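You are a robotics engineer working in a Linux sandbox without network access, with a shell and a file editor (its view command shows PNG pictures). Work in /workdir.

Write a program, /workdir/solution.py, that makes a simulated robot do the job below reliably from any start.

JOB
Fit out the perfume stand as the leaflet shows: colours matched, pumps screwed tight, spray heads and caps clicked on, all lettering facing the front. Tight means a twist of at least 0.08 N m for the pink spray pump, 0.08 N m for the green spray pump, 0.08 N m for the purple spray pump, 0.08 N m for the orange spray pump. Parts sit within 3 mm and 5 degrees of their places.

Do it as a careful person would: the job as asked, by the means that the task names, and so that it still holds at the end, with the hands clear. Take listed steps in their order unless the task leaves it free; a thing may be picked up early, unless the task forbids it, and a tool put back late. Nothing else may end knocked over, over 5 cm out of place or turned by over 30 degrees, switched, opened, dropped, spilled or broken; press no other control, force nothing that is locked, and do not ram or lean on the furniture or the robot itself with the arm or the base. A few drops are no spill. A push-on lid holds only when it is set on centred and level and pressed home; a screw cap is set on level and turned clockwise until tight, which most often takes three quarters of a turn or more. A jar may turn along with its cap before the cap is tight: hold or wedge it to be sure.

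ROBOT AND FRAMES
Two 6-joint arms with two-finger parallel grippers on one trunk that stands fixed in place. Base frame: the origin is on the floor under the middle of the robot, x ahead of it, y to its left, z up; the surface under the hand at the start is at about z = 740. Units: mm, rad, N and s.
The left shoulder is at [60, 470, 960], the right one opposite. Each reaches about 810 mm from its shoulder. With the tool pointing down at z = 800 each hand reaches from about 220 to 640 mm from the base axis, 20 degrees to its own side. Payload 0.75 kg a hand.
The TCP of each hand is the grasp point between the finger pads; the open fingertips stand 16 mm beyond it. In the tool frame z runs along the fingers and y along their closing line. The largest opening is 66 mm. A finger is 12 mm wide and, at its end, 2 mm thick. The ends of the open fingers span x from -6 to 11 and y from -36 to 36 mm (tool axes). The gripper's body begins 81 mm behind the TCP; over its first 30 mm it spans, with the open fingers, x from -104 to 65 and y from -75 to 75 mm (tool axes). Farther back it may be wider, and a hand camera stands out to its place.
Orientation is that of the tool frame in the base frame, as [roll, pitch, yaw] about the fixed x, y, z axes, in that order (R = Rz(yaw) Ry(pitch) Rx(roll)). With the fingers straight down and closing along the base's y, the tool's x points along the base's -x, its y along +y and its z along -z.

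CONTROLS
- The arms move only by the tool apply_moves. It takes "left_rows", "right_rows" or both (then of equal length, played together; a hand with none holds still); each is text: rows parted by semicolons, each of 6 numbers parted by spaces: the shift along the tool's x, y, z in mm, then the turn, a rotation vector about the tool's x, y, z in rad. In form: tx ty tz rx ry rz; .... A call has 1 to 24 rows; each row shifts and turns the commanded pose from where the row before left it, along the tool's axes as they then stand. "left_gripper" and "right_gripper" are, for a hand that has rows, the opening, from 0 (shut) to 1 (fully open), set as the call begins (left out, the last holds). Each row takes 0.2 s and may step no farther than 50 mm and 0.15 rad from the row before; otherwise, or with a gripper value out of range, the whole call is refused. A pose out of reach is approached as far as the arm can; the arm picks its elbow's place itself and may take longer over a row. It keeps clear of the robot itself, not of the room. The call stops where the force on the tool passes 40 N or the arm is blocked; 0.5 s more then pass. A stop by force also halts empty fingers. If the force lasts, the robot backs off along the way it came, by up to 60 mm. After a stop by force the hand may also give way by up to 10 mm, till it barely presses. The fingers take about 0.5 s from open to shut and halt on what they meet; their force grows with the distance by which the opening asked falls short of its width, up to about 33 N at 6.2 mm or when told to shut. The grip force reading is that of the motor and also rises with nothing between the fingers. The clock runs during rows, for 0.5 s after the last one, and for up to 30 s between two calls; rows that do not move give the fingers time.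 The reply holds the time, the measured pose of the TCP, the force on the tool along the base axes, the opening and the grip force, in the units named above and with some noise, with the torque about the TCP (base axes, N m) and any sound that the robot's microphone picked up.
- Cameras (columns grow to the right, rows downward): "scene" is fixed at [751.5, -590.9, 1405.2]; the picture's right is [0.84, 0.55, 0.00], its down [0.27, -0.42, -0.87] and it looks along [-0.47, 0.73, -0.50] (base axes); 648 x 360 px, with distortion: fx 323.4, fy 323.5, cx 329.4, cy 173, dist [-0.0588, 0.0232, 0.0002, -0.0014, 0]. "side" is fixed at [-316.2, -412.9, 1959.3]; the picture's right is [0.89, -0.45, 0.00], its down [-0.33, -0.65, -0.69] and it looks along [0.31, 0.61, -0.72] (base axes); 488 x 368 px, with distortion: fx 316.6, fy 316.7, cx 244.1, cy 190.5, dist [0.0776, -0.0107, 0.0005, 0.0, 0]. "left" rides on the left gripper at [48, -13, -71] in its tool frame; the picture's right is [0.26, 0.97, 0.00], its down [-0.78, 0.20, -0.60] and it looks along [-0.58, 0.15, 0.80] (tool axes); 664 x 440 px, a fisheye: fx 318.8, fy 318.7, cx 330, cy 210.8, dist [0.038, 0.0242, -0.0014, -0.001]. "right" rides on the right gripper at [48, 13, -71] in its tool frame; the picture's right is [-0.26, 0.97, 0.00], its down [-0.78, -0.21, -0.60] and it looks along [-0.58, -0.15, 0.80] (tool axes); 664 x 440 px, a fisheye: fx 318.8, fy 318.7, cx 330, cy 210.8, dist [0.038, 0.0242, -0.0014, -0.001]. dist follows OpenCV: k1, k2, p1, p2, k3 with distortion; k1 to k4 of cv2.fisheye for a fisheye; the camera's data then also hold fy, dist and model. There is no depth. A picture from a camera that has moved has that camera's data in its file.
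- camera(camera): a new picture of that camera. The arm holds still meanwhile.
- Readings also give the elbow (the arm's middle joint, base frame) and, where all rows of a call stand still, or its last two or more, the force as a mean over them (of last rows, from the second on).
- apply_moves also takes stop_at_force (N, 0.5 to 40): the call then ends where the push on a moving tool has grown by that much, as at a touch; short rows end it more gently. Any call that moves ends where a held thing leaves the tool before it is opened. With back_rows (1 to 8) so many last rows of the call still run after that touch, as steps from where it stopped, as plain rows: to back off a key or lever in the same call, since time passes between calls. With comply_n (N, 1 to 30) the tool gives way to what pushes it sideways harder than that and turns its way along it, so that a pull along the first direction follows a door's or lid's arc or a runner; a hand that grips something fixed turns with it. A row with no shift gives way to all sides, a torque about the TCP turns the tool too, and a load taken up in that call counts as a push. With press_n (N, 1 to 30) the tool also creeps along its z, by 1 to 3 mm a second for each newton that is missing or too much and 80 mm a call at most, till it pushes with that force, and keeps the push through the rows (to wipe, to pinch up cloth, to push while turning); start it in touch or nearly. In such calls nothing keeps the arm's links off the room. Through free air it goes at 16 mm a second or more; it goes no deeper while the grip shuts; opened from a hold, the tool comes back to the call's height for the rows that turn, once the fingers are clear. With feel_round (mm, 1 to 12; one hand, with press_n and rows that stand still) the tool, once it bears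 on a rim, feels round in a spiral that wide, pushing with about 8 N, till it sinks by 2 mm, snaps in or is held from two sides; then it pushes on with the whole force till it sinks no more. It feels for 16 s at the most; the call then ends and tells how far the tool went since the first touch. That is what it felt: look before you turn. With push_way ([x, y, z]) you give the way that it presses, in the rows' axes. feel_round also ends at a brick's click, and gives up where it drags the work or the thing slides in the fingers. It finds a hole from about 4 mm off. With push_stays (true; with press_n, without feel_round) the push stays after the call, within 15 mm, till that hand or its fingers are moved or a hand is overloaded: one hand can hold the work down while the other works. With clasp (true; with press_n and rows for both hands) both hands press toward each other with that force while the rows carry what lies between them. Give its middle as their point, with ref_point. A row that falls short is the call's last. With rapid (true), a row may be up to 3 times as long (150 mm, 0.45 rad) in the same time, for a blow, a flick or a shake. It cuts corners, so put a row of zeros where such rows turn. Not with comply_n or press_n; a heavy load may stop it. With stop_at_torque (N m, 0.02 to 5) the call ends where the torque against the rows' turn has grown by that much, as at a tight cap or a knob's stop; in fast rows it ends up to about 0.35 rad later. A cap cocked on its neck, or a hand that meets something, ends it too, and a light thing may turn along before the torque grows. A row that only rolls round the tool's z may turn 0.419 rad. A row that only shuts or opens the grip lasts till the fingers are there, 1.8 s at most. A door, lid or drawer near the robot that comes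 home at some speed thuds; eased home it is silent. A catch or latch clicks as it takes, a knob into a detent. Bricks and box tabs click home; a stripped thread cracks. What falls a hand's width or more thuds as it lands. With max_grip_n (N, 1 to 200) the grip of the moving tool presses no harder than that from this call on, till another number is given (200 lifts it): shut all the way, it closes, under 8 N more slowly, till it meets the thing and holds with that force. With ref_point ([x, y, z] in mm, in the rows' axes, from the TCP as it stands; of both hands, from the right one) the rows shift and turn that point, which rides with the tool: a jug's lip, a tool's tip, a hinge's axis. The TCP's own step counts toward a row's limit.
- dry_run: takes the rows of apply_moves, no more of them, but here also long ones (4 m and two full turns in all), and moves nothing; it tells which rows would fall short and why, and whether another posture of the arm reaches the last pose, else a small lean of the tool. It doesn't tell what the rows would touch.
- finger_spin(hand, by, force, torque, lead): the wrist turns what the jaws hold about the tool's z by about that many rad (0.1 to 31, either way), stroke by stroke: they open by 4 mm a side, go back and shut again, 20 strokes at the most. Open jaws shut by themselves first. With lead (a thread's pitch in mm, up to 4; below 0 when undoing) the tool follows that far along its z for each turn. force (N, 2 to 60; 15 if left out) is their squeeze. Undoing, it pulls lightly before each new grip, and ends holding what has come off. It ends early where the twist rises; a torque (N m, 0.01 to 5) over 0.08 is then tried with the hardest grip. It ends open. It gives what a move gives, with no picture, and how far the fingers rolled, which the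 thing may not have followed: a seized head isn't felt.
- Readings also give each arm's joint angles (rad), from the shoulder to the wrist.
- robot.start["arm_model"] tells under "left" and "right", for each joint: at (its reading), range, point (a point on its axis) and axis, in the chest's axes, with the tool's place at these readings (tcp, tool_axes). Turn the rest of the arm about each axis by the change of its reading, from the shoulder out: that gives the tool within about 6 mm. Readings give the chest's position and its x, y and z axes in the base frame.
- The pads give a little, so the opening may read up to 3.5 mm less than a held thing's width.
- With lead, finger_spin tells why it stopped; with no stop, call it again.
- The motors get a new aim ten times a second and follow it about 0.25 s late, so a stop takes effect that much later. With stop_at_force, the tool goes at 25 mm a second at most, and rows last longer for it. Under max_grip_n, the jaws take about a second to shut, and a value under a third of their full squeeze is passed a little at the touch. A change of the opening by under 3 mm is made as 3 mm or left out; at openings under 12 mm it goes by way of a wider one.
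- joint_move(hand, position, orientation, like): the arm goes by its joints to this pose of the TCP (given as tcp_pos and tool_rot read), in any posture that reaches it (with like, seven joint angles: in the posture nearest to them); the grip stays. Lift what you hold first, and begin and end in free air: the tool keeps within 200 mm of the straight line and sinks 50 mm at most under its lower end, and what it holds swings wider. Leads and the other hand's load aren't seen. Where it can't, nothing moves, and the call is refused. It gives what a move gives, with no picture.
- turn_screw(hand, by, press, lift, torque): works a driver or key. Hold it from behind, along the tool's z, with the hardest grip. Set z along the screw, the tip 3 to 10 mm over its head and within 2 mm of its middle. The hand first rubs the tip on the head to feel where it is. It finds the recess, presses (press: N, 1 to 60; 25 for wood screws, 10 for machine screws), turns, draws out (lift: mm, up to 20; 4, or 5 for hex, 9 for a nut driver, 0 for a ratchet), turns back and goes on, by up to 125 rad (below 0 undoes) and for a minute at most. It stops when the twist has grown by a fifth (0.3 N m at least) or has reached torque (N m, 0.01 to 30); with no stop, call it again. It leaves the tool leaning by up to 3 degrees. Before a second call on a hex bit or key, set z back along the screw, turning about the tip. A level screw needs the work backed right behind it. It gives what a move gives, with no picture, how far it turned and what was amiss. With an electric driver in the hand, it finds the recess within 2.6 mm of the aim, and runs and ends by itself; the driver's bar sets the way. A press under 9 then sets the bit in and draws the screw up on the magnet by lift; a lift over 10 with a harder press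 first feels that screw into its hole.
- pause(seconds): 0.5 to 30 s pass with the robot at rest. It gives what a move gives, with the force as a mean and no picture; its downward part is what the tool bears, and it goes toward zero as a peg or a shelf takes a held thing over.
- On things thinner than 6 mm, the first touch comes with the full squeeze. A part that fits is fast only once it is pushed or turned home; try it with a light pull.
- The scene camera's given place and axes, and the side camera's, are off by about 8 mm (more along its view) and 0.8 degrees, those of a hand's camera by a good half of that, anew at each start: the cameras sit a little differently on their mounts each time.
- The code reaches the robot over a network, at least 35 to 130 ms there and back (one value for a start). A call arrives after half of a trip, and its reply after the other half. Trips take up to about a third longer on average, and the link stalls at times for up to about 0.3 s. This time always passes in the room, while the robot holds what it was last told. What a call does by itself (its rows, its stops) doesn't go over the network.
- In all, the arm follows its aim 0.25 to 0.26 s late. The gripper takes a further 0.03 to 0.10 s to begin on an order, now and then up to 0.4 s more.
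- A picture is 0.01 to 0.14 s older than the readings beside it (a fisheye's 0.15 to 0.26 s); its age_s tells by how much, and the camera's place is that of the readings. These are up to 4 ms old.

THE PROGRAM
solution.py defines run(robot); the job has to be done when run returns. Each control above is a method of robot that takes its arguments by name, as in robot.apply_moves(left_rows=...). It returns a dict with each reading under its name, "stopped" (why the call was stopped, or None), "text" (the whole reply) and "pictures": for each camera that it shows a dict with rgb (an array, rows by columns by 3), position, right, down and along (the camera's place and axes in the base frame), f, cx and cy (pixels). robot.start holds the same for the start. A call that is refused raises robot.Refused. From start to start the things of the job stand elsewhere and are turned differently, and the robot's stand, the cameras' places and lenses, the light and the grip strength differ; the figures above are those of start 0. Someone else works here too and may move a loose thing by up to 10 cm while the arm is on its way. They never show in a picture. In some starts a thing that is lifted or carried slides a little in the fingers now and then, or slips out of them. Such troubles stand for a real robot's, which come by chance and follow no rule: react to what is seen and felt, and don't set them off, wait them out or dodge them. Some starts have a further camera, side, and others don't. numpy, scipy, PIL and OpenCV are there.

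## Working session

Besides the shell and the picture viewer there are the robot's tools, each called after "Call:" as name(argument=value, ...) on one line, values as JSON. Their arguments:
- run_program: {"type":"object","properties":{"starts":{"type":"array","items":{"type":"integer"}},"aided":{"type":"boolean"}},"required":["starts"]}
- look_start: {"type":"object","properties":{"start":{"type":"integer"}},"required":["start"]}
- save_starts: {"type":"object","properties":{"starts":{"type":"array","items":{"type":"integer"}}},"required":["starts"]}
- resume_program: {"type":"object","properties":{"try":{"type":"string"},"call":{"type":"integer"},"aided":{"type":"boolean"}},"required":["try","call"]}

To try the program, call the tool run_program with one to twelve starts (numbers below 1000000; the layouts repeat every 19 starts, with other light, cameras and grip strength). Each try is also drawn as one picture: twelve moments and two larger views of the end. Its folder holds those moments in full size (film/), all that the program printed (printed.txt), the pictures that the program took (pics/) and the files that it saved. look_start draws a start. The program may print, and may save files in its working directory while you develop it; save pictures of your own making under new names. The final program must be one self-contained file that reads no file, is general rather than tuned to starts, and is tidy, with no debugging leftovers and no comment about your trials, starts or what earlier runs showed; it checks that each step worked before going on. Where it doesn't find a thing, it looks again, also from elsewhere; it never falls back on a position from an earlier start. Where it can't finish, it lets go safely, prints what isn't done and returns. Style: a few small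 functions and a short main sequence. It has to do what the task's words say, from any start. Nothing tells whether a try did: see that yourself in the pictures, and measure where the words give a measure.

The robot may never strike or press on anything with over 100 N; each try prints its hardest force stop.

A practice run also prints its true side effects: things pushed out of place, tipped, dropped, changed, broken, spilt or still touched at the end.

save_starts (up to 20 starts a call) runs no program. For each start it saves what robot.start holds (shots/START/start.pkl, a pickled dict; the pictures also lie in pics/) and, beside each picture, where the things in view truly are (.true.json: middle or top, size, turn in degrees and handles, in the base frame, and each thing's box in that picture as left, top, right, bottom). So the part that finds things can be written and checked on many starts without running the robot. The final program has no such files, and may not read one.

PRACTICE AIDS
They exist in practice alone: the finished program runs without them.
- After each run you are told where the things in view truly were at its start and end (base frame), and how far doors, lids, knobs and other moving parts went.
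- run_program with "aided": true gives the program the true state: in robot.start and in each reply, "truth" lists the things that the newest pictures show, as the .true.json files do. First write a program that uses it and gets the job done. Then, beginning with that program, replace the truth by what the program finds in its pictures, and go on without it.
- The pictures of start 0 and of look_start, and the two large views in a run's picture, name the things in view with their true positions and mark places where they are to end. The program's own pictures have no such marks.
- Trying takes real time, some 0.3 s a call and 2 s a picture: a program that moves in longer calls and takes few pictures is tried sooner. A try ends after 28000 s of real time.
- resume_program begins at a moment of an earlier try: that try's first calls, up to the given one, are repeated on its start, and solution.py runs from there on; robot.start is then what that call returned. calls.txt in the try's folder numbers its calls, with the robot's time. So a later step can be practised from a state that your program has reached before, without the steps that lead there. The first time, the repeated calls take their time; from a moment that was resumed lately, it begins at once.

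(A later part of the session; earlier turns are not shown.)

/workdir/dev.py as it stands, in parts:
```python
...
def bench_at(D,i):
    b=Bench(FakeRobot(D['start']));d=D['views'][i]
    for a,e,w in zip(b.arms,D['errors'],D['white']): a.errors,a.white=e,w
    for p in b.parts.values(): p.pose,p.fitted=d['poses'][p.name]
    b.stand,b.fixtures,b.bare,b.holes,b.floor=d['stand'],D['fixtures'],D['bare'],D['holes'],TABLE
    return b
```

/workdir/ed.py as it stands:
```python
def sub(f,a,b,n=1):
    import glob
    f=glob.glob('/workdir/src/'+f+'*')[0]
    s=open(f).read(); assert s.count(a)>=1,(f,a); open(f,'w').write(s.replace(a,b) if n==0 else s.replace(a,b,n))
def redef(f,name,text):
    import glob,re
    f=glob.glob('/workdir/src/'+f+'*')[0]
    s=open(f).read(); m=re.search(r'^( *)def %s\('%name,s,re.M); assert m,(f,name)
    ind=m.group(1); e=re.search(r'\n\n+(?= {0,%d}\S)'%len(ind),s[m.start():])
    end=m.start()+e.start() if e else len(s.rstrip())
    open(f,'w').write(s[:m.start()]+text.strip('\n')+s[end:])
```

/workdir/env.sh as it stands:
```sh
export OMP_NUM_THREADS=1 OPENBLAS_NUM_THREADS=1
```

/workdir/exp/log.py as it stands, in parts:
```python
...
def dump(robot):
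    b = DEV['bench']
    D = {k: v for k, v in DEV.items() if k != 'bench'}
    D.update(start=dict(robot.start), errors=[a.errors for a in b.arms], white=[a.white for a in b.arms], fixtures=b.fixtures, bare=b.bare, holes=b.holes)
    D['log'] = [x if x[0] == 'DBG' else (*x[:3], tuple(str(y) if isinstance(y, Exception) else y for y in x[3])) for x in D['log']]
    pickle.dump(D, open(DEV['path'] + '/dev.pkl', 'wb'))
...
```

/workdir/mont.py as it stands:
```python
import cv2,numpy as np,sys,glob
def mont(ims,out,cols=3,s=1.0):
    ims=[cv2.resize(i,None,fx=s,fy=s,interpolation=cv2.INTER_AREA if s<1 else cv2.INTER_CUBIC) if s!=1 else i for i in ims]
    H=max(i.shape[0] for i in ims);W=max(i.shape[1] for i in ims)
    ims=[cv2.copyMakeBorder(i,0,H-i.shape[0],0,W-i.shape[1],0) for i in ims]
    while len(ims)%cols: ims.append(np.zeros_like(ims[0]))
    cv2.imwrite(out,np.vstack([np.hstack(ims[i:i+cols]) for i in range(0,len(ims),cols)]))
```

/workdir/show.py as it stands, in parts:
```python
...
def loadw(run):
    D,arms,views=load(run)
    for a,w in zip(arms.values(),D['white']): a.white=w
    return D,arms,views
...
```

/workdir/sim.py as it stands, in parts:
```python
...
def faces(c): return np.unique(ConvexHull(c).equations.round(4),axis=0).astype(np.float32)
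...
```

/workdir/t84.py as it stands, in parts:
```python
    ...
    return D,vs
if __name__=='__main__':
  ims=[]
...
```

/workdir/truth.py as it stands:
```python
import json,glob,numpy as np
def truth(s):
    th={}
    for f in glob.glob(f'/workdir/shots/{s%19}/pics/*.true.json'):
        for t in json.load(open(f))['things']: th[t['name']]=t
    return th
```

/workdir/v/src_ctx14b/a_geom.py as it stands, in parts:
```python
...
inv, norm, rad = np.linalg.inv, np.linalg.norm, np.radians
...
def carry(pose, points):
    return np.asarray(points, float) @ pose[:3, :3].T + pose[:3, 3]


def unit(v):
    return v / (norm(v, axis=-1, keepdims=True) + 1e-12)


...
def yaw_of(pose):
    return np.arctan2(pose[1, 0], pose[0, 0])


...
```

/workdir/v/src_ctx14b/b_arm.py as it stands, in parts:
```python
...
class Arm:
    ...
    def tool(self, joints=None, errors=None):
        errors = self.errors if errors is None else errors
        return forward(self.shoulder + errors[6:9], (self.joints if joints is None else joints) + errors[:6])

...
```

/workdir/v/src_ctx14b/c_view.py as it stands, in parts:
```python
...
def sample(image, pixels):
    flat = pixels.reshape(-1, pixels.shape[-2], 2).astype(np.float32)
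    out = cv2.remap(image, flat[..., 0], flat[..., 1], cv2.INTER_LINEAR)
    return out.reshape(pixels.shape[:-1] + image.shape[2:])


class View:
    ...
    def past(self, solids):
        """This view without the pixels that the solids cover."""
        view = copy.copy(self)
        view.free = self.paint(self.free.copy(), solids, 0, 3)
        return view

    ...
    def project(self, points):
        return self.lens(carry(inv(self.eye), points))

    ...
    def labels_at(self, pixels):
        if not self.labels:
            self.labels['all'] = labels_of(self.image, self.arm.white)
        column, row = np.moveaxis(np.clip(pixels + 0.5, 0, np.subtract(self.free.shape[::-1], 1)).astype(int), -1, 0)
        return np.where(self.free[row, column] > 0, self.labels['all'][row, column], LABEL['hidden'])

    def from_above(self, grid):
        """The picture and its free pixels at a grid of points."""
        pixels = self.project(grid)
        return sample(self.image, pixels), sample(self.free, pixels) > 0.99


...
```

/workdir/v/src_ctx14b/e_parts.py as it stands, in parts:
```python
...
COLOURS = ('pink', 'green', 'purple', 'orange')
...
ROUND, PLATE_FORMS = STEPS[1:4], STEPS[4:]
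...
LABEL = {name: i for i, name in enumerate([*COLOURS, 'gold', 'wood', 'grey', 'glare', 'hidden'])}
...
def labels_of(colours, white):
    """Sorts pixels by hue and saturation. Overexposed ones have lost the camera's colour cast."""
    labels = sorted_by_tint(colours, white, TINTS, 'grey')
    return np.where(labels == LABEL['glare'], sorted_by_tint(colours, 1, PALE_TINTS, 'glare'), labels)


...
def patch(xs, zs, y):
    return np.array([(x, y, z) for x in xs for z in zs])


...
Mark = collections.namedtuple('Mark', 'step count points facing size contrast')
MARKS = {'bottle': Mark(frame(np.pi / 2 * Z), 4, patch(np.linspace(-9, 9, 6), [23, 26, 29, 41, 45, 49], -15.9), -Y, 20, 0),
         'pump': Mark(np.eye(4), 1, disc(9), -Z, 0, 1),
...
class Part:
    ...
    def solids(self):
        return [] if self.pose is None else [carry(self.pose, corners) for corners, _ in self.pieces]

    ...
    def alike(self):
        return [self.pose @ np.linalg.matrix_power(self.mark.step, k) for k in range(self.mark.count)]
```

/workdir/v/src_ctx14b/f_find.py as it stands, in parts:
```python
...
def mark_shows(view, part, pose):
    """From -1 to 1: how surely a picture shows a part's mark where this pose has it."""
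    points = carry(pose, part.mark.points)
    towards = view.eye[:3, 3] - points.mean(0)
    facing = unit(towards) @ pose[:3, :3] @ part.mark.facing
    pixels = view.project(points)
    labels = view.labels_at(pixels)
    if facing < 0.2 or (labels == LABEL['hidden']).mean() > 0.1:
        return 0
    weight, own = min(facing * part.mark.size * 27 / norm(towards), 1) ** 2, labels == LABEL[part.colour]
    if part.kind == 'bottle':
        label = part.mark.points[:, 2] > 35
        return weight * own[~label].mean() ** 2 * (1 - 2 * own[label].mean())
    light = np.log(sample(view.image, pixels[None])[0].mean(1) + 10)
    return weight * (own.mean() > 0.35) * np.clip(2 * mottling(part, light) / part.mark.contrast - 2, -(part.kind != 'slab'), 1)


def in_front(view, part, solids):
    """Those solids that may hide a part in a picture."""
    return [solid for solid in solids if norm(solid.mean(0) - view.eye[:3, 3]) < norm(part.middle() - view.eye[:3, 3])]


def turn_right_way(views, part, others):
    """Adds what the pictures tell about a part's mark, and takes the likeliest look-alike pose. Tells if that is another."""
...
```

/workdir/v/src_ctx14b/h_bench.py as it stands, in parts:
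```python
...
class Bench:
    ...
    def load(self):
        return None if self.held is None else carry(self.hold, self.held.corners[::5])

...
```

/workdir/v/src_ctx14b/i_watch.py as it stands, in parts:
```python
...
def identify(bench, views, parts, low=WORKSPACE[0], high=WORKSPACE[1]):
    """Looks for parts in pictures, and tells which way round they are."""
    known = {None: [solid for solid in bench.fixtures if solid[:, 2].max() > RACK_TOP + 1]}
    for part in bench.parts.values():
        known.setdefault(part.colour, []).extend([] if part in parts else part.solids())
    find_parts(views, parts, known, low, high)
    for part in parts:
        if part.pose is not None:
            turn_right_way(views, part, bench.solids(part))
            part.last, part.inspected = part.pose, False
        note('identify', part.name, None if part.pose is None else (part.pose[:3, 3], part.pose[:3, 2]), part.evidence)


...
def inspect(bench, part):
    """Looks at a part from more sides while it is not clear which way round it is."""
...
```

View /workdir/v/show.png

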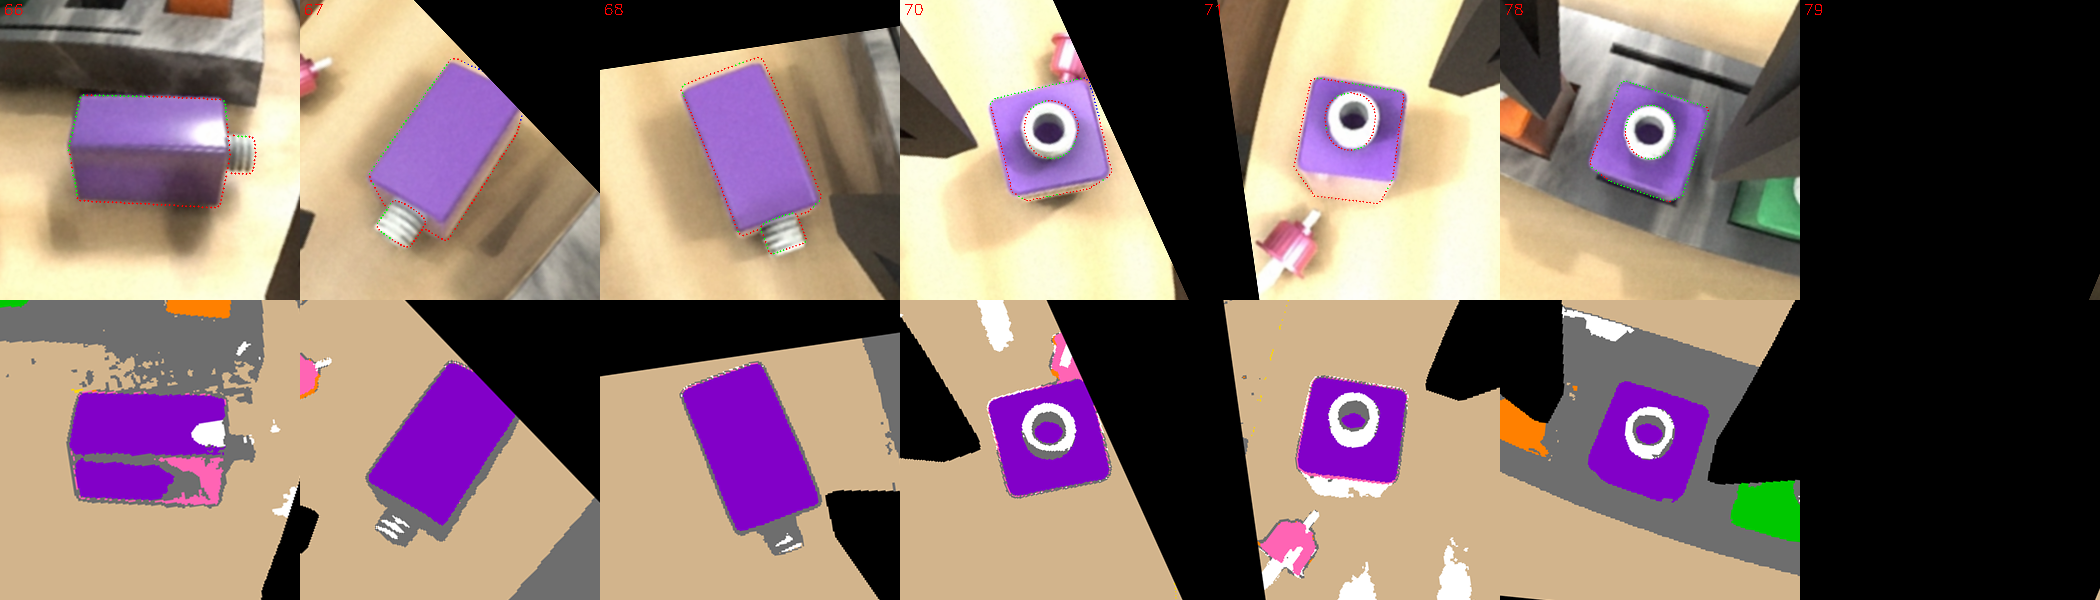

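```bash
cd /workdir && cat dev.py t89.py exp/log.py | head -150; cat src/c_*.py | sed -n 1,100p
```

```text
import pickle,glob,json,os,sys,time
from mont import mont
from truth import truth
import traceback
DBG=[]
def note(*a): pass
exec(''.join(open(f).read() for f in sorted(glob.glob('/workdir/src/*.py'))))
np.set_printoptions(precision=2, suppress=True, linewidth=200)
class FakeRobot:
    def __init__(s,start): s.start=start
def startof(s): return pickle.load(open(f'/workdir/shots/{s}/start.pkl','rb'))
def draw(view,edges=(),s=1,gamma=1,mask=False):
    im=(255*(view.image[...,::-1]/255).clip(0,1)**gamma).astype('u1')
    im=cv2.resize(im,None,fx=s,fy=s,interpolation=cv2.INTER_CUBIC)
    if mask:
        c,_=cv2.findContours(cv2.resize(view.free,None,fx=s,fy=s).astype('u1'),cv2.RETR_LIST,cv2.CHAIN_APPROX_NONE);cv2.drawContours(im,c,-1,(255,255,0),1)
    for e in edges:
        if e.view is not view: continue
        for u,hit,fr in zip(e.found-e.offsets[:,None]*e.normals,e.hits(),e.free):
            cv2.circle(im,tuple(np.round((u+.5)*s-.5).astype(int)),1,(0,255,0) if hit else (0,0,255) if fr else (255,0,0),-1)
    return im
def load(run,errors=True):
    D=pickle.load(open(glob.glob(f'/workdir/runs/{run}/dev.pkl')[0],'rb'))
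    arms={h:Arm(FakeRobot(D['start']),h) for h in ('left','right')};views=[]
    if errors and 'errors' in D:
        for a,e in zip(arms.values(),D['errors']): a.errors=e
    for i,v in enumerate(D['views']):
        a=arms[v['side']];a.joints,a.opening=v['joints'],v['opening']
        w=View(a,{**v['picture'],'rgb':cv2.imdecode(v['picture']['rgb'],1)});w.tag=v['tag'];w.index=i;w.truth=v['truth'];views.append(w)
    return D,arms,views
def crop(v,p,mm=55,size=300,im=None,s=1):
    u=v.project(np.array(p,float));r=mm*320/norm(np.array(p)-v.eye[:3,3])
    up=v.project(np.array(p,float)+Z)-u;a=np.arctan2(up[0],-up[1]);k=size/2/r/s;u=(u+.5)*s-.5
    R=k*np.array([[np.cos(a),np.sin(a)],[-np.sin(a),np.cos(a)]])
    return cv2.warpAffine(v.image[...,::-1].clip(0,255).astype('u1') if im is None else im,np.c_[R,size/2-R@u],(size,size),flags=cv2.INTER_CUBIC)
HEIGHT={'bottle':(0,70),'pump':(-48,27),'head':(0,14),'cap':(0,39),'plate':(0,22)}
def true_pose(t):
    k=t['name'].split()[-1];lo,hi=HEIGHT[k]
    return frame(rad(t['yaw'])*Z,t['centre'])@shift(z=-(lo+hi)/2)
def prep(run):
    D,arms,views=load(run)
    for a in arms.values(): a.white=white_of([v for v in views if v.arm is a and v.tag=='survey'],D['stand'])
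    return D,arms,views
def bench_at(D,i):
    b=Bench(FakeRobot(D['start']));d=D['views'][i]
    for a,e,w in zip(b.arms,D['errors'],D['white']): a.errors,a.white=e,w
    for p in b.parts.values(): p.pose,p.fitted=d['poses'][p.name]
    b.stand,b.fixtures,b.bare,b.holes,b.floor=d['stand'],D['fixtures'],D['bare'],D['holes'],TABLE
    return b
import sys, pickle
run,name,a,b=sys.argv[1:5]
d=pickle.load(open(f'runs/{run}/dev.pkl','rb'))
for i,v in enumerate(d['views']):
    if not int(a)<=i<=int(b): continue
    for n,t in (v.get('truth') or {}).items():
        if name.replace('_',' ') in n:
            print(i,v['tag'],{k:t[k] for k in t if k in('centre','yaw','tilt')})


import pickle, traceback, time, os
np.set_printoptions(precision=2, suppress=True, linewidth=250)
DBG = []
DEV = {'views': [], 'log': [], 'calls': 0, 'time': 0, 'truth': {}, 'path': '.'}
def note(*a):
    if DBG and a[0] not in ('glide', 'lead'):
        DEV['log'].append(('DBG', list(DBG))); DBG.clear()
    DEV['log'].append((DEV['calls'], DEV['time'], len(DEV['views']), a))
    fmt = lambda x: '%.2f' % x if isinstance(x, (float, np.floating)) else '(' + ' '.join(map(fmt, x)) + ')' if isinstance(x, (tuple, list)) else str(x)
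    with open(DEV['path'] + '/trace.txt', 'a') as f: f.write('c%d t%.0f v%d ' % (DEV['calls'], DEV['time'], len(DEV['views'])) + ' '.join(map(fmt, a)) + '\n')
LIMIT = 1e9
class TimeUp(BaseException): pass
class Spy:
    def __init__(s, robot): s.robot, s.start, s.Refused = robot, robot.start, robot.Refused
    def apply_moves(s, **k):
        r = s.robot.apply_moves(**k); DEV['calls'] += 1; DEV['time'] = r['time']
        if r['time'] > LIMIT: raise TimeUp
        extra = [l for l in r['text'].split('\n') if l and not l.startswith(('time', 'left', 'right', 'chest', 'stops so far'))]
        if extra or r['stopped']: note('TEXT', r['stopped'], ' '.join(extra))
        DEV.setdefault('moves', []).append((DEV['calls'], k, {x: v for x, v in r.items() if x not in ('pictures', 'truth')}))
        return r
    def camera(s, **k):
        r = s.robot.camera(**k); DEV['calls'] += 1
        DEV['truth'] = {**DEV['truth'], **{t['name']: t for t in r.get('truth') or []}}
        return r
_view_init = View.__init__
def _init(self, arm, picture=None):
    picture = picture or arm.robot.camera(camera=arm.side)['pictures'][arm.side]
    _view_init(self, arm, picture)
    self.index = len(DEV['views']); b = DEV['bench']
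    DEV['views'].append(dict(side=arm.side, joints=arm.joints, opening=arm.opening, errors=arm.errors.copy(), tag='survey' if b.floor > TABLE else 'work', time=DEV['time'],
        truth=DEV['truth'], stand=b.stand, hold=b.hold, held=b.held and b.held.name, poses={p.name: (p.pose, p.fitted) for p in b.parts.values()},
        picture={**picture, 'rgb': cv2.imencode('.webp', picture['rgb'], [cv2.IMWRITE_WEBP_QUALITY, 97])[1]}))
View.__init__ = _init
_bench_init = Bench.__init__
def _binit(self, robot):
    _bench_init(self, robot); DEV['bench'] = self
Bench.__init__ = _binit
def dump(robot):
    b = DEV['bench']
    D = {k: v for k, v in DEV.items() if k != 'bench'}
    D.update(start=dict(robot.start), errors=[a.errors for a in b.arms], white=[a.white for a in b.arms], fixtures=b.fixtures, bare=b.bare, holes=b.holes)
    D['log'] = [x if x[0] == 'DBG' else (*x[:3], tuple(str(y) if isinstance(y, Exception) else y for y in x[3])) for x in D['log']]
    pickle.dump(D, open(DEV['path'] + '/dev.pkl', 'wb'))
_survey = survey
def survey(bench):
    _survey(bench); DEV['stand'] = bench.stand; note('SURVEYED', len(bench.bare), 'cpu', time.process_time())
_run = run
def run(robot):
    try: _run(Spy(robot))
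    except TimeUp: note('TIME UP')
    except Exception: note('CRASH', traceback.format_exc()); raise
    finally:
        note('END', 'cpu', time.process_time(), [p.name for p in DEV['bench'].parts.values() if not p.done()]); dump(robot)


# ---------------------------------------------------------------- pictures

TABLE, STAND_TOP = 740.0, 770.0
FINGER = np.array([[(x, y, z) for x in xs for y in ys] for xs, ys, z in (
    ((-1.2, 8.5), (-0.2, 2), 15.8), ((-22, 20.5), (5.7, 26.5), -42), ((-26, 29), (6.5, 32), -50),
    ((-26, 30), (7, 35), -62), ((-20, 26), (8, 38), -81))])


def fingers(opening):
    """The corners of both fingers' cross sections, from the tip back, in the tool frame."""
    return (FINGER + opening / 2 * Y) * np.array([[1, 1, 1], [1, -1, 1]])[:, None, None]


def sample(image, pixels):
    flat = pixels.reshape(-1, pixels.shape[-2], 2).astype(np.float32)
    out = cv2.remap(image, flat[..., 0], flat[..., 1], cv2.INTER_LINEAR)
    return out.reshape(pixels.shape[:-1] + image.shape[2:])


class View:
    """A picture from a hand's camera."""

    def __init__(self, arm, picture=None):
        picture = picture or arm.robot.camera(camera=arm.side)['pictures'][arm.side]
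        self.arm, self.joints, self.opening = arm, arm.joints, arm.opening
        self.focal, self.centre = np.array([picture['f'], picture['fy']]), np.array([picture['cx'], picture['cy']])
        self.bend = np.r_[picture['dist'][::-1], 1]
        self.image = cv2.GaussianBlur(picture['rgb'].astype(np.float32), (0, 0), 0.7)
        self.labels, self.load = {}, []
        self.place()

    def place(self):
        """Works out where the camera was and which pixels the fingers leave free."""
        self.eye = self.arm.tool(self.joints) @ self.arm.mount()
        free = np.zeros(self.image.shape[:2], np.uint8)
        free[3:-3, 3:-3] = 1
        for finger in carry(inv(self.arm.mount()), fingers(self.opening)):
            for a, b in zip(finger, finger[1:]):
                sections = [self.lens(a + share * (b - a)) for share in np.linspace(0, 1, 5)]
                for pair in zip(sections, sections[1:]):
                    cv2.fillConvexPoly(free, cv2.convexHull(np.vstack(pair).round().astype(np.int32)), 0)
        self.free = cv2.erode(free, np.ones((5, 5))).astype(np.float32)

    def paint(self, mask, solids, value, grow=0):
        """Draws convex solids into a mask."""
        for corners in solids:
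            seen = carry(inv(self.eye), corners)
            if (seen[:, 2] > 0.2 * norm(seen, axis=1)).all():
                hull = cv2.convexHull((self.lens(seen) * 8).round().astype(np.int32))
                cv2.fillConvexPoly(mask, hull, value, shift=3)
                if grow:
                    cv2.polylines(mask, [hull], True, value, 2 * grow, shift=3)
        return mask

    def past(self, solids):
        """This view without the pixels that the solids cover."""
        view = copy.copy(self)
        view.free = self.paint(self.free.copy(), solids, 0, 3)
        return view

    def lens(self, points, zoom=None):
        off = np.hypot(points[..., 0], points[..., 1]) + 1e-9
        angle = np.minimum(np.arctan2(off, points[..., 2]), 1.6)
        scale = angle * np.polyval(self.bend, angle ** 2) / off * (1 + (self.arm.errors[15] if zoom is None else zoom))
        return points[..., :2] * scale[..., None] * self.focal + self.centre

    def project(self, points):
        return self.lens(carry(inv(self.eye), points))

    def ray(self, pixels):
        flat = (np.asarray(pixels, float) - self.centre) / self.focal / (1 + self.arm.errors[15])
        angle = size = norm(flat, axis=-1, keepdims=True) + 1e-9
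        for _ in range(8):
            angle = size / np.polyval(self.bend, angle ** 2)
        return np.concatenate([flat / size * np.sin(angle), np.cos(angle)], -1) @ self.eye[:3, :3].T

    def labels_at(self, pixels):
        if not self.labels:
            self.labels['all'] = labels_of(self.image, self.arm.white)
        column, row = np.moveaxis(np.clip(pixels + 0.5, 0, np.subtract(self.free.shape[::-1], 1)).astype(int), -1, 0)
        return np.where(self.free[row, column] > 0, self.labels['all'][row, column], LABEL['hidden'])

    def from_above(self, grid):
        """The picture and its free pixels at a grid of points."""
        pixels = self.project(grid)
        return sample(self.image, pixels), sample(self.free, pixels) > 0.99


def level_grid(xs, ys, z):
    return np.stack(np.meshgrid(xs, ys, [z], indexing='ij'), -1)[:, :, 0]


def least_squares(residuals, sigma, scale, rounds=3, start=None):
    """Robust Gauss-Newton fit of values expected near zero. Gives the values and their covariance."""
    x = np.zeros(len(sigma)) if start is None else start / sigma
    for _ in range(rounds):
        miss = residuals(x * sigma)
        slope = np.array([residuals((x + 1e-4 * e) * sigma) - miss for e in np.eye(len(x))]) / 1e-4
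```

```bash
cd /workdir && . ./env.sh && cat truth.py; timeout 100 python - <<'E'
import pickle
d=pickle.load(open('runs/033_start237/dev.pkl','rb'))
for i in (30,66,71,79):
    for n,t in d['views'][i]['truth'].items():
        if 'purple' in n and 'bottle' in n: print(i,t)
E
ls runs | awk -F_ '{print $1}' | uniq -c | tail -14
```

```text
import json,glob,numpy as np
def truth(s):
    th={}
    for f in glob.glob(f'/workdir/shots/{s%19}/pics/*.true.json'):
        for t in json.load(open(f))['things']: th[t['name']]=t
    return th
30 {'name': 'purple perfume bottle', 'centre': [602.0, 219.0, 756.0], 'size': [32.0, 32.0, 70.0], 'yaw': 49.0, 'tilt': 90, 'foot_top_z': [740.0, 772.0]}
66 {'name': 'purple perfume bottle', 'centre': [370.0, -13.0, 756.0], 'size': [32.0, 32.0, 70.0], 'yaw': 0.0, 'tilt': 90, 'foot_top_z': [740.0, 772.0]}
71 {'name': 'purple perfume bottle', 'centre': [309.0, 37.0, 775.0], 'size': [32.0, 32.0, 70.0], 'yaw': 180.0, 'tilt': 0, 'foot_top_z': [740.0, 810.0]}
79 {'name': 'purple perfume bottle', 'centre': [482.0, 25.0, 785.0], 'size': [32.0, 32.0, 70.0], 'yaw': -8.0, 'tilt': 0, 'foot_top_z': [750.0, 820.0]}
      4 020
     12 021
     12 022
     12 023
     12 024
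     12 025
      8 026
     12 027
      4 028
      4 029
      6 030
     12 031
      4 032
     12 033
```

```bash
cd /workdir && . ./env.sh && cat > t97.py <<'E'
# t97.py run : rectified bottle faces -> /tmp/faces/run.pkl
from show import *
run=sys.argv[1]
D,arms,views=loadw(run)
out=[]
G=patch(np.arange(-15,15.1,1),np.arange(1,58,1.),-15.9).reshape(31,57,3)
first=next(i for i,d in enumerate(D['views']) if d['poses']['pink bottle'][0] is not None or d['poses']['green bottle'][0] is not None)
b=bench_at(D,first)
for i,v in enumerate(views):
    j=max(i,first)
    d=D['views'][min(j+1,len(views)-1)] if i>=first and D['views'][min(j+1,len(views)-1)]['held']==D['views'][j]['held'] else D['views'][j]
    for p in b.parts.values():
        p.pose,p.fitted=d['poses'][p.name]
        if p.kind in PLATE_FORMS and p.pose is not None: pass
    for c in COLOURS:
        p=b.parts['bottle',c]
        if p.pose is None or d['held']==p.name or D['views'][i]['held']==p.name: continue
        t=D['views'][j]['truth'].get(c+' perfume bottle')
        if t is None or norm(np.array(t['centre'])-carry(p.pose,35*Z))>7: continue
        held=[q for q in b.parts.values() if q.name==d['held']]
        load=[carry(v.arm.tool(v.joints)@D['views'][i]['hold'],cc) for q in b.parts.values() if q.name==D['views'][i]['held'] for cc,_ in q.pieces]
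        clear=v.past(in_front(v,p,b.solids(p,*held))+load)
        for pose in p.alike():
            pts=carry(pose,p.mark.points);tow=v.eye[:3,3]-pts.mean(0);f=unit(tow)@pose[:3,:3]@p.mark.facing
            if f<0.2 or (clear.labels_at(v.project(pts))==LABEL['hidden']).mean()>0.1: continue
            w=min(f*20*27/norm(tow),1)**2
            if w<0.15: continue
            cls=-1
            if t['tilt']<5:
                dy=(np.degrees(yaw_of(pose))-t['yaw']+180)%360-180
                cls=1 if abs(dy)<20 else 0
            im,free=clear.from_above(carry(pose,G))
            out.append(dict(run=run,i=i,c=c,cls=cls,f=f,dist=norm(tow),w=w,im=im.astype('f2'),free=free,white=v.arm.white,old=mark_shows(clear,p,pose),fitted=p.fitted,lying=pose[2,2]<0.5))
os.makedirs('/tmp/faces',exist_ok=True);pickle.dump(out,open(f'/tmp/faces/{run}.pkl','wb'))
print(run,len(out))
E
ls runs | grep -E '^(025|027|031|033)_' | while read r; do [ -f runs/$r/dev.pkl ] && echo $r; done | timeout 550 xargs -P2 -n1 python t97.py 2>&1 | tr '\n' ' '
```

```text
025_start171 196 025_start173 204 025_start176 262 025_start178 279 025_start179 153 025_start181 232 025_start182 200 025_start183 207 025_start185 239 025_start186 284 025_start189 0 025_start188 181 027_start191 272 027_start192 229 027_start193 205 027_start194 247 027_start196 210 027_start199 158 027_start200 297 027_start201 197 027_start203 234 027_start206 224 027_start208 0 027_start207 161 031_start209 211 031_start211 305 031_start214 308 031_start216 269 031_start217 139 031_start218 145 031_start219 262 031_start220 251 031_start221 203 031_start223 225 031_start227 0 031_start224 377 033_start230 234 033_start233 282 033_start237 223 033_start238 259 033_start239 193 033_start242 283 033_start243 234 033_start244 234 033_start246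 0 033_start245 187 033_start262 208 
```

```bash
cd /workdir && . ./env.sh && cat > t98.py <<'E'
from dev import *
F=[f for p in sorted(glob.glob('/tmp/faces/*.pkl')) for f in pickle.load(open(p,'rb'))]
def sheet(L,name,n=30):
    ims=[]
    for f in L:
        im=cv2.resize(np.rot90(f['im'].astype('f4'))[...,::-1].clip(0,255).astype('u1'),None,fx=2,fy=2,interpolation=cv2.INTER_CUBIC)
        im=np.pad(im,((2,12),(2,2),(0,0)));cv2.putText(im,'%.1f %s'%(f.get('new',f['old']),'L' if f['lying'] else 'F' if f['fitted'] else ''),(1,126),0,.35,(0,255,255),1);ims.append(im)
    while len(ims)%n: ims.append(ims[0]*0)
    return np.vstack([np.hstack(ims[k:k+n]) for k in range(0,len(ims),n)])
if __name__=='__main__':
    for cls in (1,0,-1):
        o=np.array([f['old'] for f in F if f['cls']==cls]);print(cls,len(o),np.histogram(o,[-1.1,-.7,-.3,-.05,.05,.3,.7,1.1])[0])
    r=np.random.default_rng(0)
    A=[f for f in F if f['cls']==1];A=[A[k] for k in r.choice(len(A),90,replace=False)];A.sort(key=lambda f:f['old'])
    B=sorted([f for f in F if f['cls']==0],key=lambda f:-f['old'])[:60]
    C=[f for f in F if f['cls']==-1 and f['old']>0.1];C=[C[k] for k in r.choice(len(C),60,replace=False)];C.sort(key=lambda f:f['old'])
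    cv2.imwrite('v/faces.png',np.vstack([sheet(A,''),sheet(B,''),sheet(C,'')]))
E
timeout 200 python t98.py
```

```text
1 2768 [   0    0    0   63  500  855 1350]
0 6188 [3284 1437  576  711  120   47   13]
-1 947 [248 169  82 147  33  60 208]
```

View /workdir/v/faces.png

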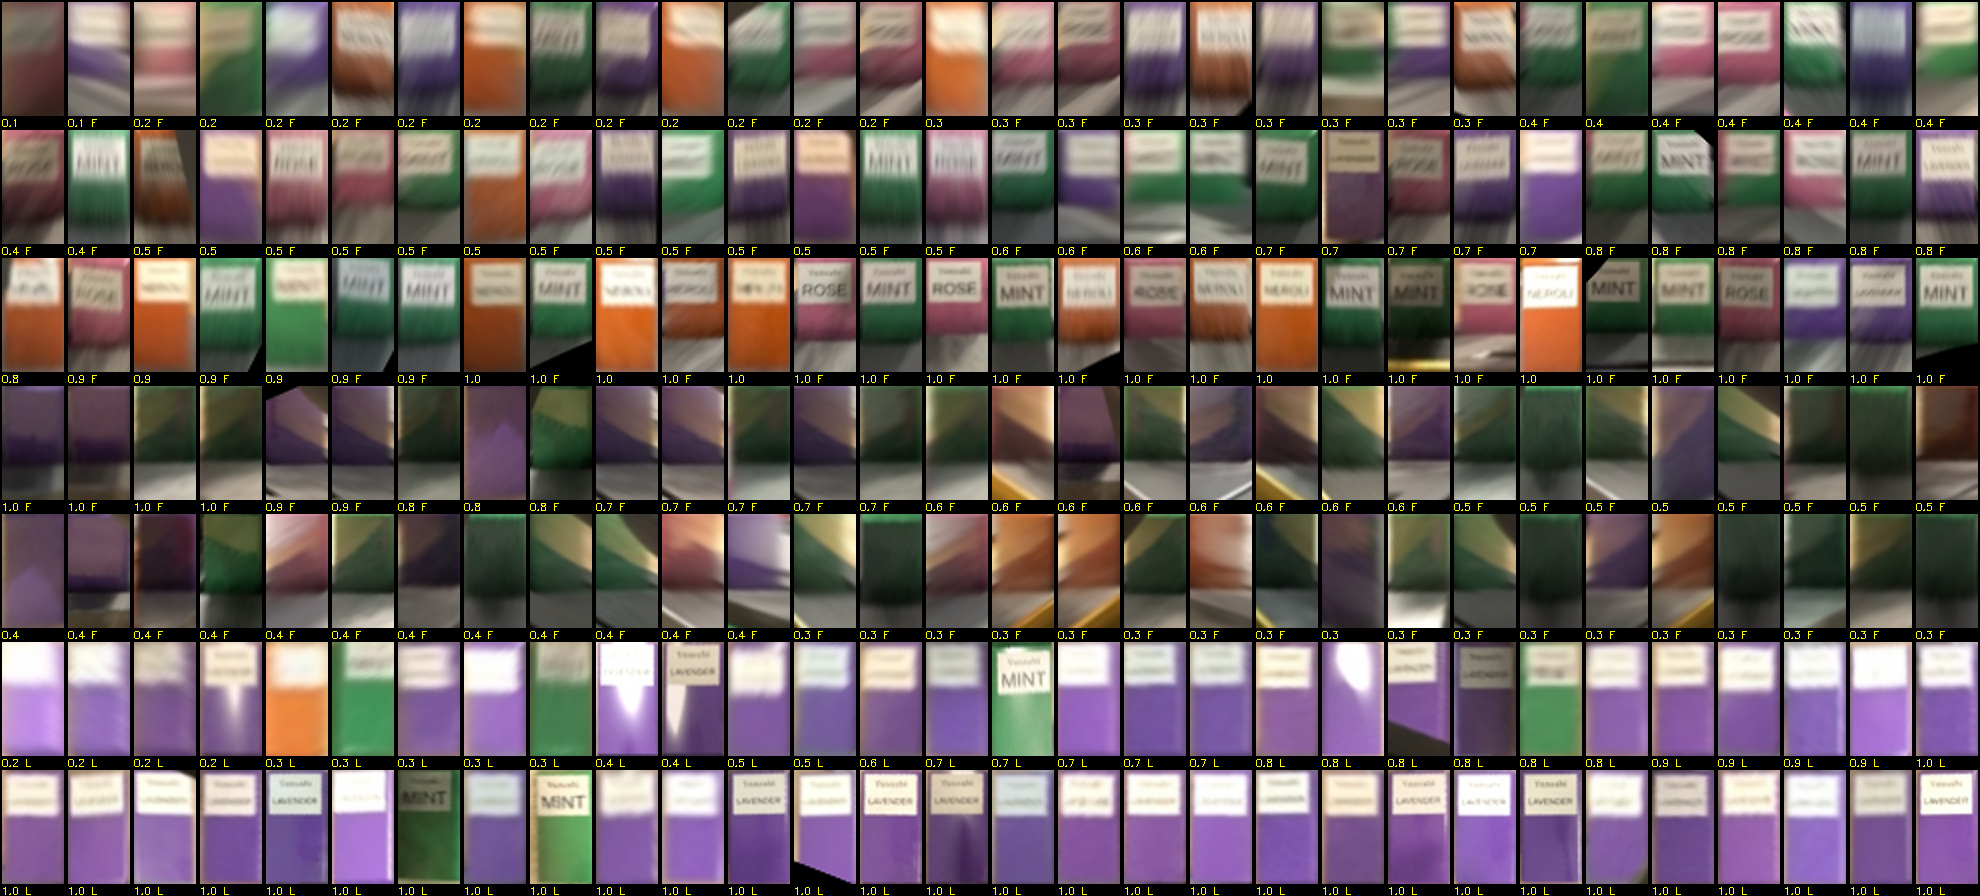

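```bash
cd /workdir && . ./env.sh && cat > t99.py <<'E'
from t98 import *
xs=np.arange(-15,16);zs=np.arange(1,58)
def P(f,X_,Z_): return f['im'].astype('f4')[np.array(X_)+15][:,np.array(Z_)-1]
def feats(f):
    X_=[-9,-5,-2,2,5,9]
    out=[]
    for lo,hi in (([23,26,29],[41,45,49]),([26,28,30],[37,39,46]),([27,29,31],[36,38,40]),([25,28,31],[38,46,51])):
        a,b=[np.log(P(f,X_,z).min(2)+10).mean(1) for z in (lo,hi)]
        out+=[(b-a).min(),(b-a).mean()]
    return out
R=np.array([feats(f) for f in F]);cls=np.array([f['cls'] for f in F]);old=np.array([f['old'] for f in F]);w=np.array([f['w'] for f in F])
for k in range(R.shape[1]):
    pos=R[(cls==1)&(w>0.5),k];neg=R[(cls==0)&(old>0.2),k];alln=R[(cls==0)&(w>.3),k]
    print(k,'label',np.percentile(pos,[0,0.5,2,10,50]),'false',np.percentile(neg,[50,75,90,97,100]),'all neg',np.percentile(alln,[90,99,99.9,100]))
E
timeout 200 python t99.py
```

```text
0 label [-0.59  0.04  0.21  0.45  0.91] false [0.31 0.45 0.55 0.65 0.76] all neg [0.33 0.55 0.73 0.99]
1 label [0.06 0.24 0.35 0.55 1.01] false [0.45 0.56 0.63 0.75 0.83] all neg [0.43 0.62 0.83 1.06]
2 label [-0.08  0.04  0.18  0.41  0.85] false [0.2  0.28 0.34 0.51 0.58] all neg [0.22 0.38 0.63 0.98]
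3 label [0.06 0.16 0.31 0.5  0.96] false [0.31 0.38 0.49 0.63 0.65] all neg [0.3  0.46 0.77 1.05]
4 label [-0.11 -0.01  0.12  0.33  0.75] false [0.12 0.19 0.25 0.4  0.48] all neg [0.16 0.31 0.6  0.92]
5 label [0.   0.12 0.25 0.42 0.86] false [0.24 0.31 0.41 0.53 0.61] all neg [0.23 0.38 0.79 0.99]
6 label [-0.65 -0.    0.15  0.43  0.88] false [0.25 0.36 0.42 0.49 0.6 ] all neg [0.26 0.42 0.6  0.93]
7 label [0.07 0.15 0.32 0.52 0.97] false [0.36 0.45 0.54 0.62 0.68] all neg [0.34 0.51 0.7  1.02]
```

```bash
cd /workdir && . ./env.sh && cat > t99.py <<'E'
from t98 import *
def P(f,X_,Z_): return f['im'].astype('f4')[np.array(X_)+15][:,np.array(Z_)-1]
cls=np.array([f['cls'] for f in F]);old=np.array([f['old'] for f in F]);w=np.array([f['w'] for f in F])
X_=[-9,-5,-2,2,5,9];bins=[-1.1,-.7,-.3,-.05,.05,.3,.7,1.1]
for c in (1,0): print('old',c,np.histogram(old[cls==c],bins)[0])
for zs in ([23,26,29,41,45,49],[24,27,30,38,42,47],[26,28,30,37,39,46],[25,28,31,37,40,47]):
    ims=np.array([P(f,X_,zs) for f in F]);own=np.array([labels_of(i,f['white'])==LABEL[f['c']] for i,f in zip(ims,F)])
    L=np.log(ims.min(3)+10);step=(L[...,3:].mean(2)-L[...,:3].mean(2)).min(1)
    for a,b in ((0.2,0.3),(0.25,0.35),(0.3,0.4)):
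        new=w*own[...,:3].mean((1,2))**2*(np.clip((step-a)/b,0,1)-own[...,3:].mean((1,2)))
        print(zs,a,b,*[np.histogram(new[cls==c],bins)[0] for c in (1,0)], np.histogram(new[(cls==-1)&(old>.7)],bins)[0][3:])
E
timeout 300 python t99.py
```

```text
old 1 [   0    0    0   63  500  855 1350]
old 0 [3284 1437  576  711  120   47   13]
[23, 26, 29, 41, 45, 49] 0.2 0.3 [   0    0    1  109  498  877 1283] [2891 1588  765  842   72   25    5] [  2   2   7 197]
[23, 26, 29, 41, 45, 49] 0.25 0.35 [   0    0    1  148  524  895 1200] [3140 1519  689  785   35   18    2] [  2   6   5 195]
[23, 26, 29, 41, 45, 49] 0.3 0.4 [   0    0    1  186  590  892 1099] [3303 1453  645  747   28   10    2] [  4   7  11 186]
[24, 27, 30, 38, 42, 47] 0.2 0.3 [   0    0    1  148  561  816 1242] [3145 1507  700  779   43   12    2] [  1   5   6 196]
[24, 27, 30, 38, 42, 47] 0.25 0.35 [   0    0    1  189  590  833 1155] [3317 1453  637  750   24    5    2] [  4   2   9 193]
[24, 27, 30, 38, 42, 47] 0.3 0.4 [   0    0    3  254  643  810 1058] [3394 1424  616  738   13    2    1] [  5   2  15 185]
[26, 28, 30, 37, 39, 46] 0.2 0.3 [   0    0    1  212  529  778 1248] [3325 1436  652  750   20    3    2] [  2   3   9 194]
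[26, 28, 30, 37, 39, 46] 0.25 0.35 [   0    0    1  268  552  803 1144] [3410 1407  626  733    8    2    2] [  2   3  12 189]
[26, 28, 30, 37, 39, 46] 0.3 0.4 [   0    0    4  350  587  800 1027] [3468 1357  633  723    5    2    0] [  3   4  17 182]
[25, 28, 31, 37, 40, 47] 0.2 0.3 [   0    0    1  224  618  734 1191] [3290 1468  651  749   26    2    2] [  2   5  11 190]
[25, 28, 31, 37, 40, 47] 0.25 0.35 [   0    0    1  293  634  746 1094] [3389 1428  627  730   11    2    1] [  5   3  13 186]
[25, 28, 31, 37, 40, 47] 0.3 0.4 [  0   0   4 379 663 735 987] [3452 1376  628  724    6    2    0] [  5   6  19 176]
```

```bash
cd /workdir && . ./env.sh && timeout 100 python - <<'E'
from ed import *
sub('e_',"[23, 26, 29, 41, 45, 49], -15.9), -Y, 20, 0)","[26, 28, 30, 37, 39, 46], -15.9), -Y, 20, 0.35)")
sub('f_',"""    if part.kind == 'bottle':
        label = part.mark.points[:, 2] > 35
        return weight * own[~label].mean() ** 2 * (1 - 2 * own[label].mean())
    light = np.log(sample(view.image, pixels[None])[0].mean(1) + 10)
""","""    colours = sample(view.image, pixels[None])[0]
    if part.kind == 'bottle':  # A label begins with a step up to white all across the side, which a reflection does not.
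        own, pale = own.reshape(-1, 2, 3).mean((0, 2)), np.log(colours.min(1) + 10).reshape(-1, 2, 3).mean(2)
        return weight * own[0] ** 2 * (np.clip(np.diff(pale).min() / part.mark.contrast - 0.7, 0, 1) - own[1])
    light = np.log(colours.mean(1) + 10)
""")
sub('j_',"""        turn_right_way(views, part, bench.solids(part))
        inspect(bench, part)
""","""        part.evidence = np.array([0.3, 0, 0, 0])  # Its label has to be seen afresh.
        turn_right_way(views, part, bench.solids(part))
        inspect(bench, part)
""")
E
cat sim.py | head -80; cat allsim.sh
```

```text
# crude stand-in world with a renderer, for offline checks of the logic
import glob,sys,pickle,os,shutil
from truth import truth
exec(''.join(open(f).read() for f in sorted(glob.glob('/workdir/src/*.py'))+['/workdir/exp/log.py']))
NAMES={'bottle':'%s perfume bottle','pump':'%s spray pump','head':'%s spray head','cap':'%s perfume cap','plate':'name plate%.0s'}
HEIGHT={'bottle':(0,70),'pump':(-48,27),'head':(0,14),'cap':(0,39.4),'plate':(0,22)}
RGB={'pink':(215,80,130),'green':(50,150,70),'purple':(110,60,170),'orange':(220,95,30),'gold':(200,160,60)}
def faces(c): return np.unique(ConvexHull(c).equations.round(4),axis=0).astype(np.float32)
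FACES={k:[faces(c[::2] if len(c)>100 and 0 else c) for c,_ in v] for k,v in PIECES.items()}
class Refused(Exception): pass
class World:
    Refused=Refused
    def __init__(s,n,mishaps=False):
        s.start=st=pickle.load(open(f'/workdir/shots/{n%19}/start.pkl','rb'));st['text']='';T=truth(n);s.rng=np.random.default_rng(n);s.t=0;s.mishaps=mishaps
        s.arms={h:Arm(s,h) for h in('left','right')}
        s.cmd={h:read_pose(st,h) for h in s.arms};s.op={h:66. for h in s.arms};s.held=None;s.force=0;s.twist=0
        t=T['tester stand'];s.stand=frame(rad(t['yaw'])*Z,(*t['centre'][:2],770));s.parts={}
        g=T['green spray pump'];G=frame(rad(g['yaw']+90)*Z,(*g['centre'][:2],0))
        T['orange perfume cap']=dict(centre=carry(G,(-75,135,767.7)),yaw=0,tilt=0);T['orange spray head']=dict(centre=carry(G,(-140,90,755)),yaw=0,tilt=0)
        for k in STEPS:
            for c in COLOURS if k!='plate' else ['gold']:
                t=T[NAMES[k]%c];p=Part(k,c);p.pose=frame(rad(t['yaw'])*Z,t['centre'])@frame(rad(t['tilt'])*X)@frame(s.rng.integers(4)*np.pi/2*Z*(t['tilt']>5))@shift(z=-sum(HEIGHT[k])/2);p.snapped=False;s.parts[k,c]=p
        for f in glob.glob('/workdir/v/det_*.pkl'):
            if int(f.split('start')[1][:-4])%19==n%19:
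                for name,P in pickle.load(open(f,'rb'))['poses'].items():
                    c,k=name.split()
                    if P is not None and P[2,2]<.5 and k!='head':
                        p=s.parts[k,c];az=np.arctan2(P[1,2],P[0,2]);p.pose=frame((az+np.pi/2)*Z,P[:3,3])@frame(rad(100 if k=='pump' else 90)*X)@frame(s.rng.integers(4)*np.pi/2*Z)
        P=s.parts['plate','gold'].pose
        s.fix=[(carry(G,block(15,89,740,801)+[0,67.5,0]),(150,150,150)),(carry(G,block(90,95,740,748)+[-70,67.5,0]),(120,125,130)),(carry(P,block(66,9,-9,8)),(140,140,140))]
        s.holes=[carry(G,(0,45*i,801)) for i in range(4)];s.holder=P
        foot=shift(s.stand[0,3]+200,s.stand[1,3]);s.leaflet=[carry(foot, block(70 - 0.18 * z, 235, TABLE, TABLE + z + 15) + (64 + 0.18 * z) * X) for z in range(0, 300, 15)]
        s.inside=None;s.rays={};s.warned=set()
    def warn(s,*a):
        if a[:2] not in s.warned: note('!!SIM',*a)
        s.warned.add(a[:2])
    def floor_for(s,p):
        """lowest z of the part's origin here"""
        o=p.pose[:3,3];low=(carry(p.pose,p.corners)-o)[:,2].min();up=p.pose[2,2]>.98;seat=None
        if p.kind in('bottle','plate'):
            spots=[s.stand@shift(*q) for q in (POCKETS if p.kind=='bottle' else [SLOT])]+([s.holder@shift(z=9)] if p.kind=='plate' else [])
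            for q in spots:
                d=carry(inv(q),carry(p.pose,np.zeros(3)))
                if up and abs(d[1])<(1.5 if p.kind=='bottle' else 2.5) and abs(d[0])<(2 if p.kind=='bottle' else 8):
                    h=-20 if p.kind=='bottle' else -9;return q[2,3]+h,q@shift(z=h)
        else:
            b=s.parts['bottle',p.colour].pose
            if up and norm((o-b[:3,3])[:2])<2 and b[2,2]>.9:
                h={'pump':63-4.8*min(p.turned/THREAD,1),'head':77.7+6.5*(not p.snapped),'cap':59.9+1.5*(not p.snapped)}[p.kind]
                return b[2,3]+h,b@shift(z=h)
            if up and norm((o-b[:3,3])[:2])<12 and b[2,2]>.9: return b[2,3]+SEATS[p.kind][0]+SEATS[p.kind][1],None
            for q in s.holes:
                if up and p.kind=='pump' and norm((o-q)[:2])<3: return 801,shift(*q)
        d=carry(inv(s.stand),o)
        if abs(d[0])<120 and abs(d[1])<42: return 770-low,None
        for c,_ in s.fix:
            if outside([c],np.array([[o[0],o[1],744]]))[0]<0: return c[:,2].max()-low,None
        return 740-low,None
    def drop(s):
        h,p,hold=s.held;s.held=None
        if s.inside is not None and p.pose[2,3]<s.inside[1]: p.pose[:2,3]=s.inside[0][:2,3]
        s.inside=None;z,seat=s.floor_for(p)
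        if p.pose[2,3]-z>4: s.warn('fell',p.name,p.pose[2,3]-z)
        ang=np.degrees(np.arccos(p.pose[2,2].clip(-1,1)))
        if ang<15: p.pose=frame(yaw_of(p.pose)*Z,p.pose[:3,3])
        p.pose[2,3]=z
        if seat is not None: p.pose[:3,3]=seat[:3,3]
        if seat is not None and p.kind in('bottle','plate'): p.pose=seat@frame(np.round(yaw_of(inv(seat)@p.pose)/np.pi*2)*np.pi/2*Z)
    def apply_moves(s,**k):
        text='';stopped=None;s.t+=.5
        for h,a in s.arms.items():
            if h+'_rows' not in k: continue
            rows=k[h+'_rows'].split(';');assert 1<=len(rows)<=24;s.t+=.2*len(rows)
            if h+'_gripper' in k:
                w=k[h+'_gripper']*66;assert 0<=w<=66.001;T=a.tool()
                if w<s.op[h] and not(s.held and s.held[0]==h):
                    for p,H in [(p,H) for p in s.parts.values() for H in HANDLES[p.kind]]:
                        c=carry(inv(T)@p.pose,H.height*Z)
                        if p.kind=='plate': c=min((carry(inv(T)@p.pose,(a_,0,H.height)) for a_ in(40,-40)),key=norm)
                        if abs(c[1])<s.op[h]/2 and abs(c[0]-PAD)<(48 if p.kind=='plate' else 8) and abs(c[2]-H.depth)<6 and w<H.width:
#!/bin/sh
# allsim.sh mode "list1" "list2"
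cd /workdir; . ./env.sh
timeout 570 python sim.py $1 $2 > v/o1.txt 2>&1 & timeout 570 python sim.py $1 $3 > v/o2.txt 2>&1; wait
cat v/o1.txt v/o2.txt | grep -v "Not done: nothing" | sed "s/('finger hits', '\(green\|purple\) cap')//" | cut -c1-260 | uniq -c
```

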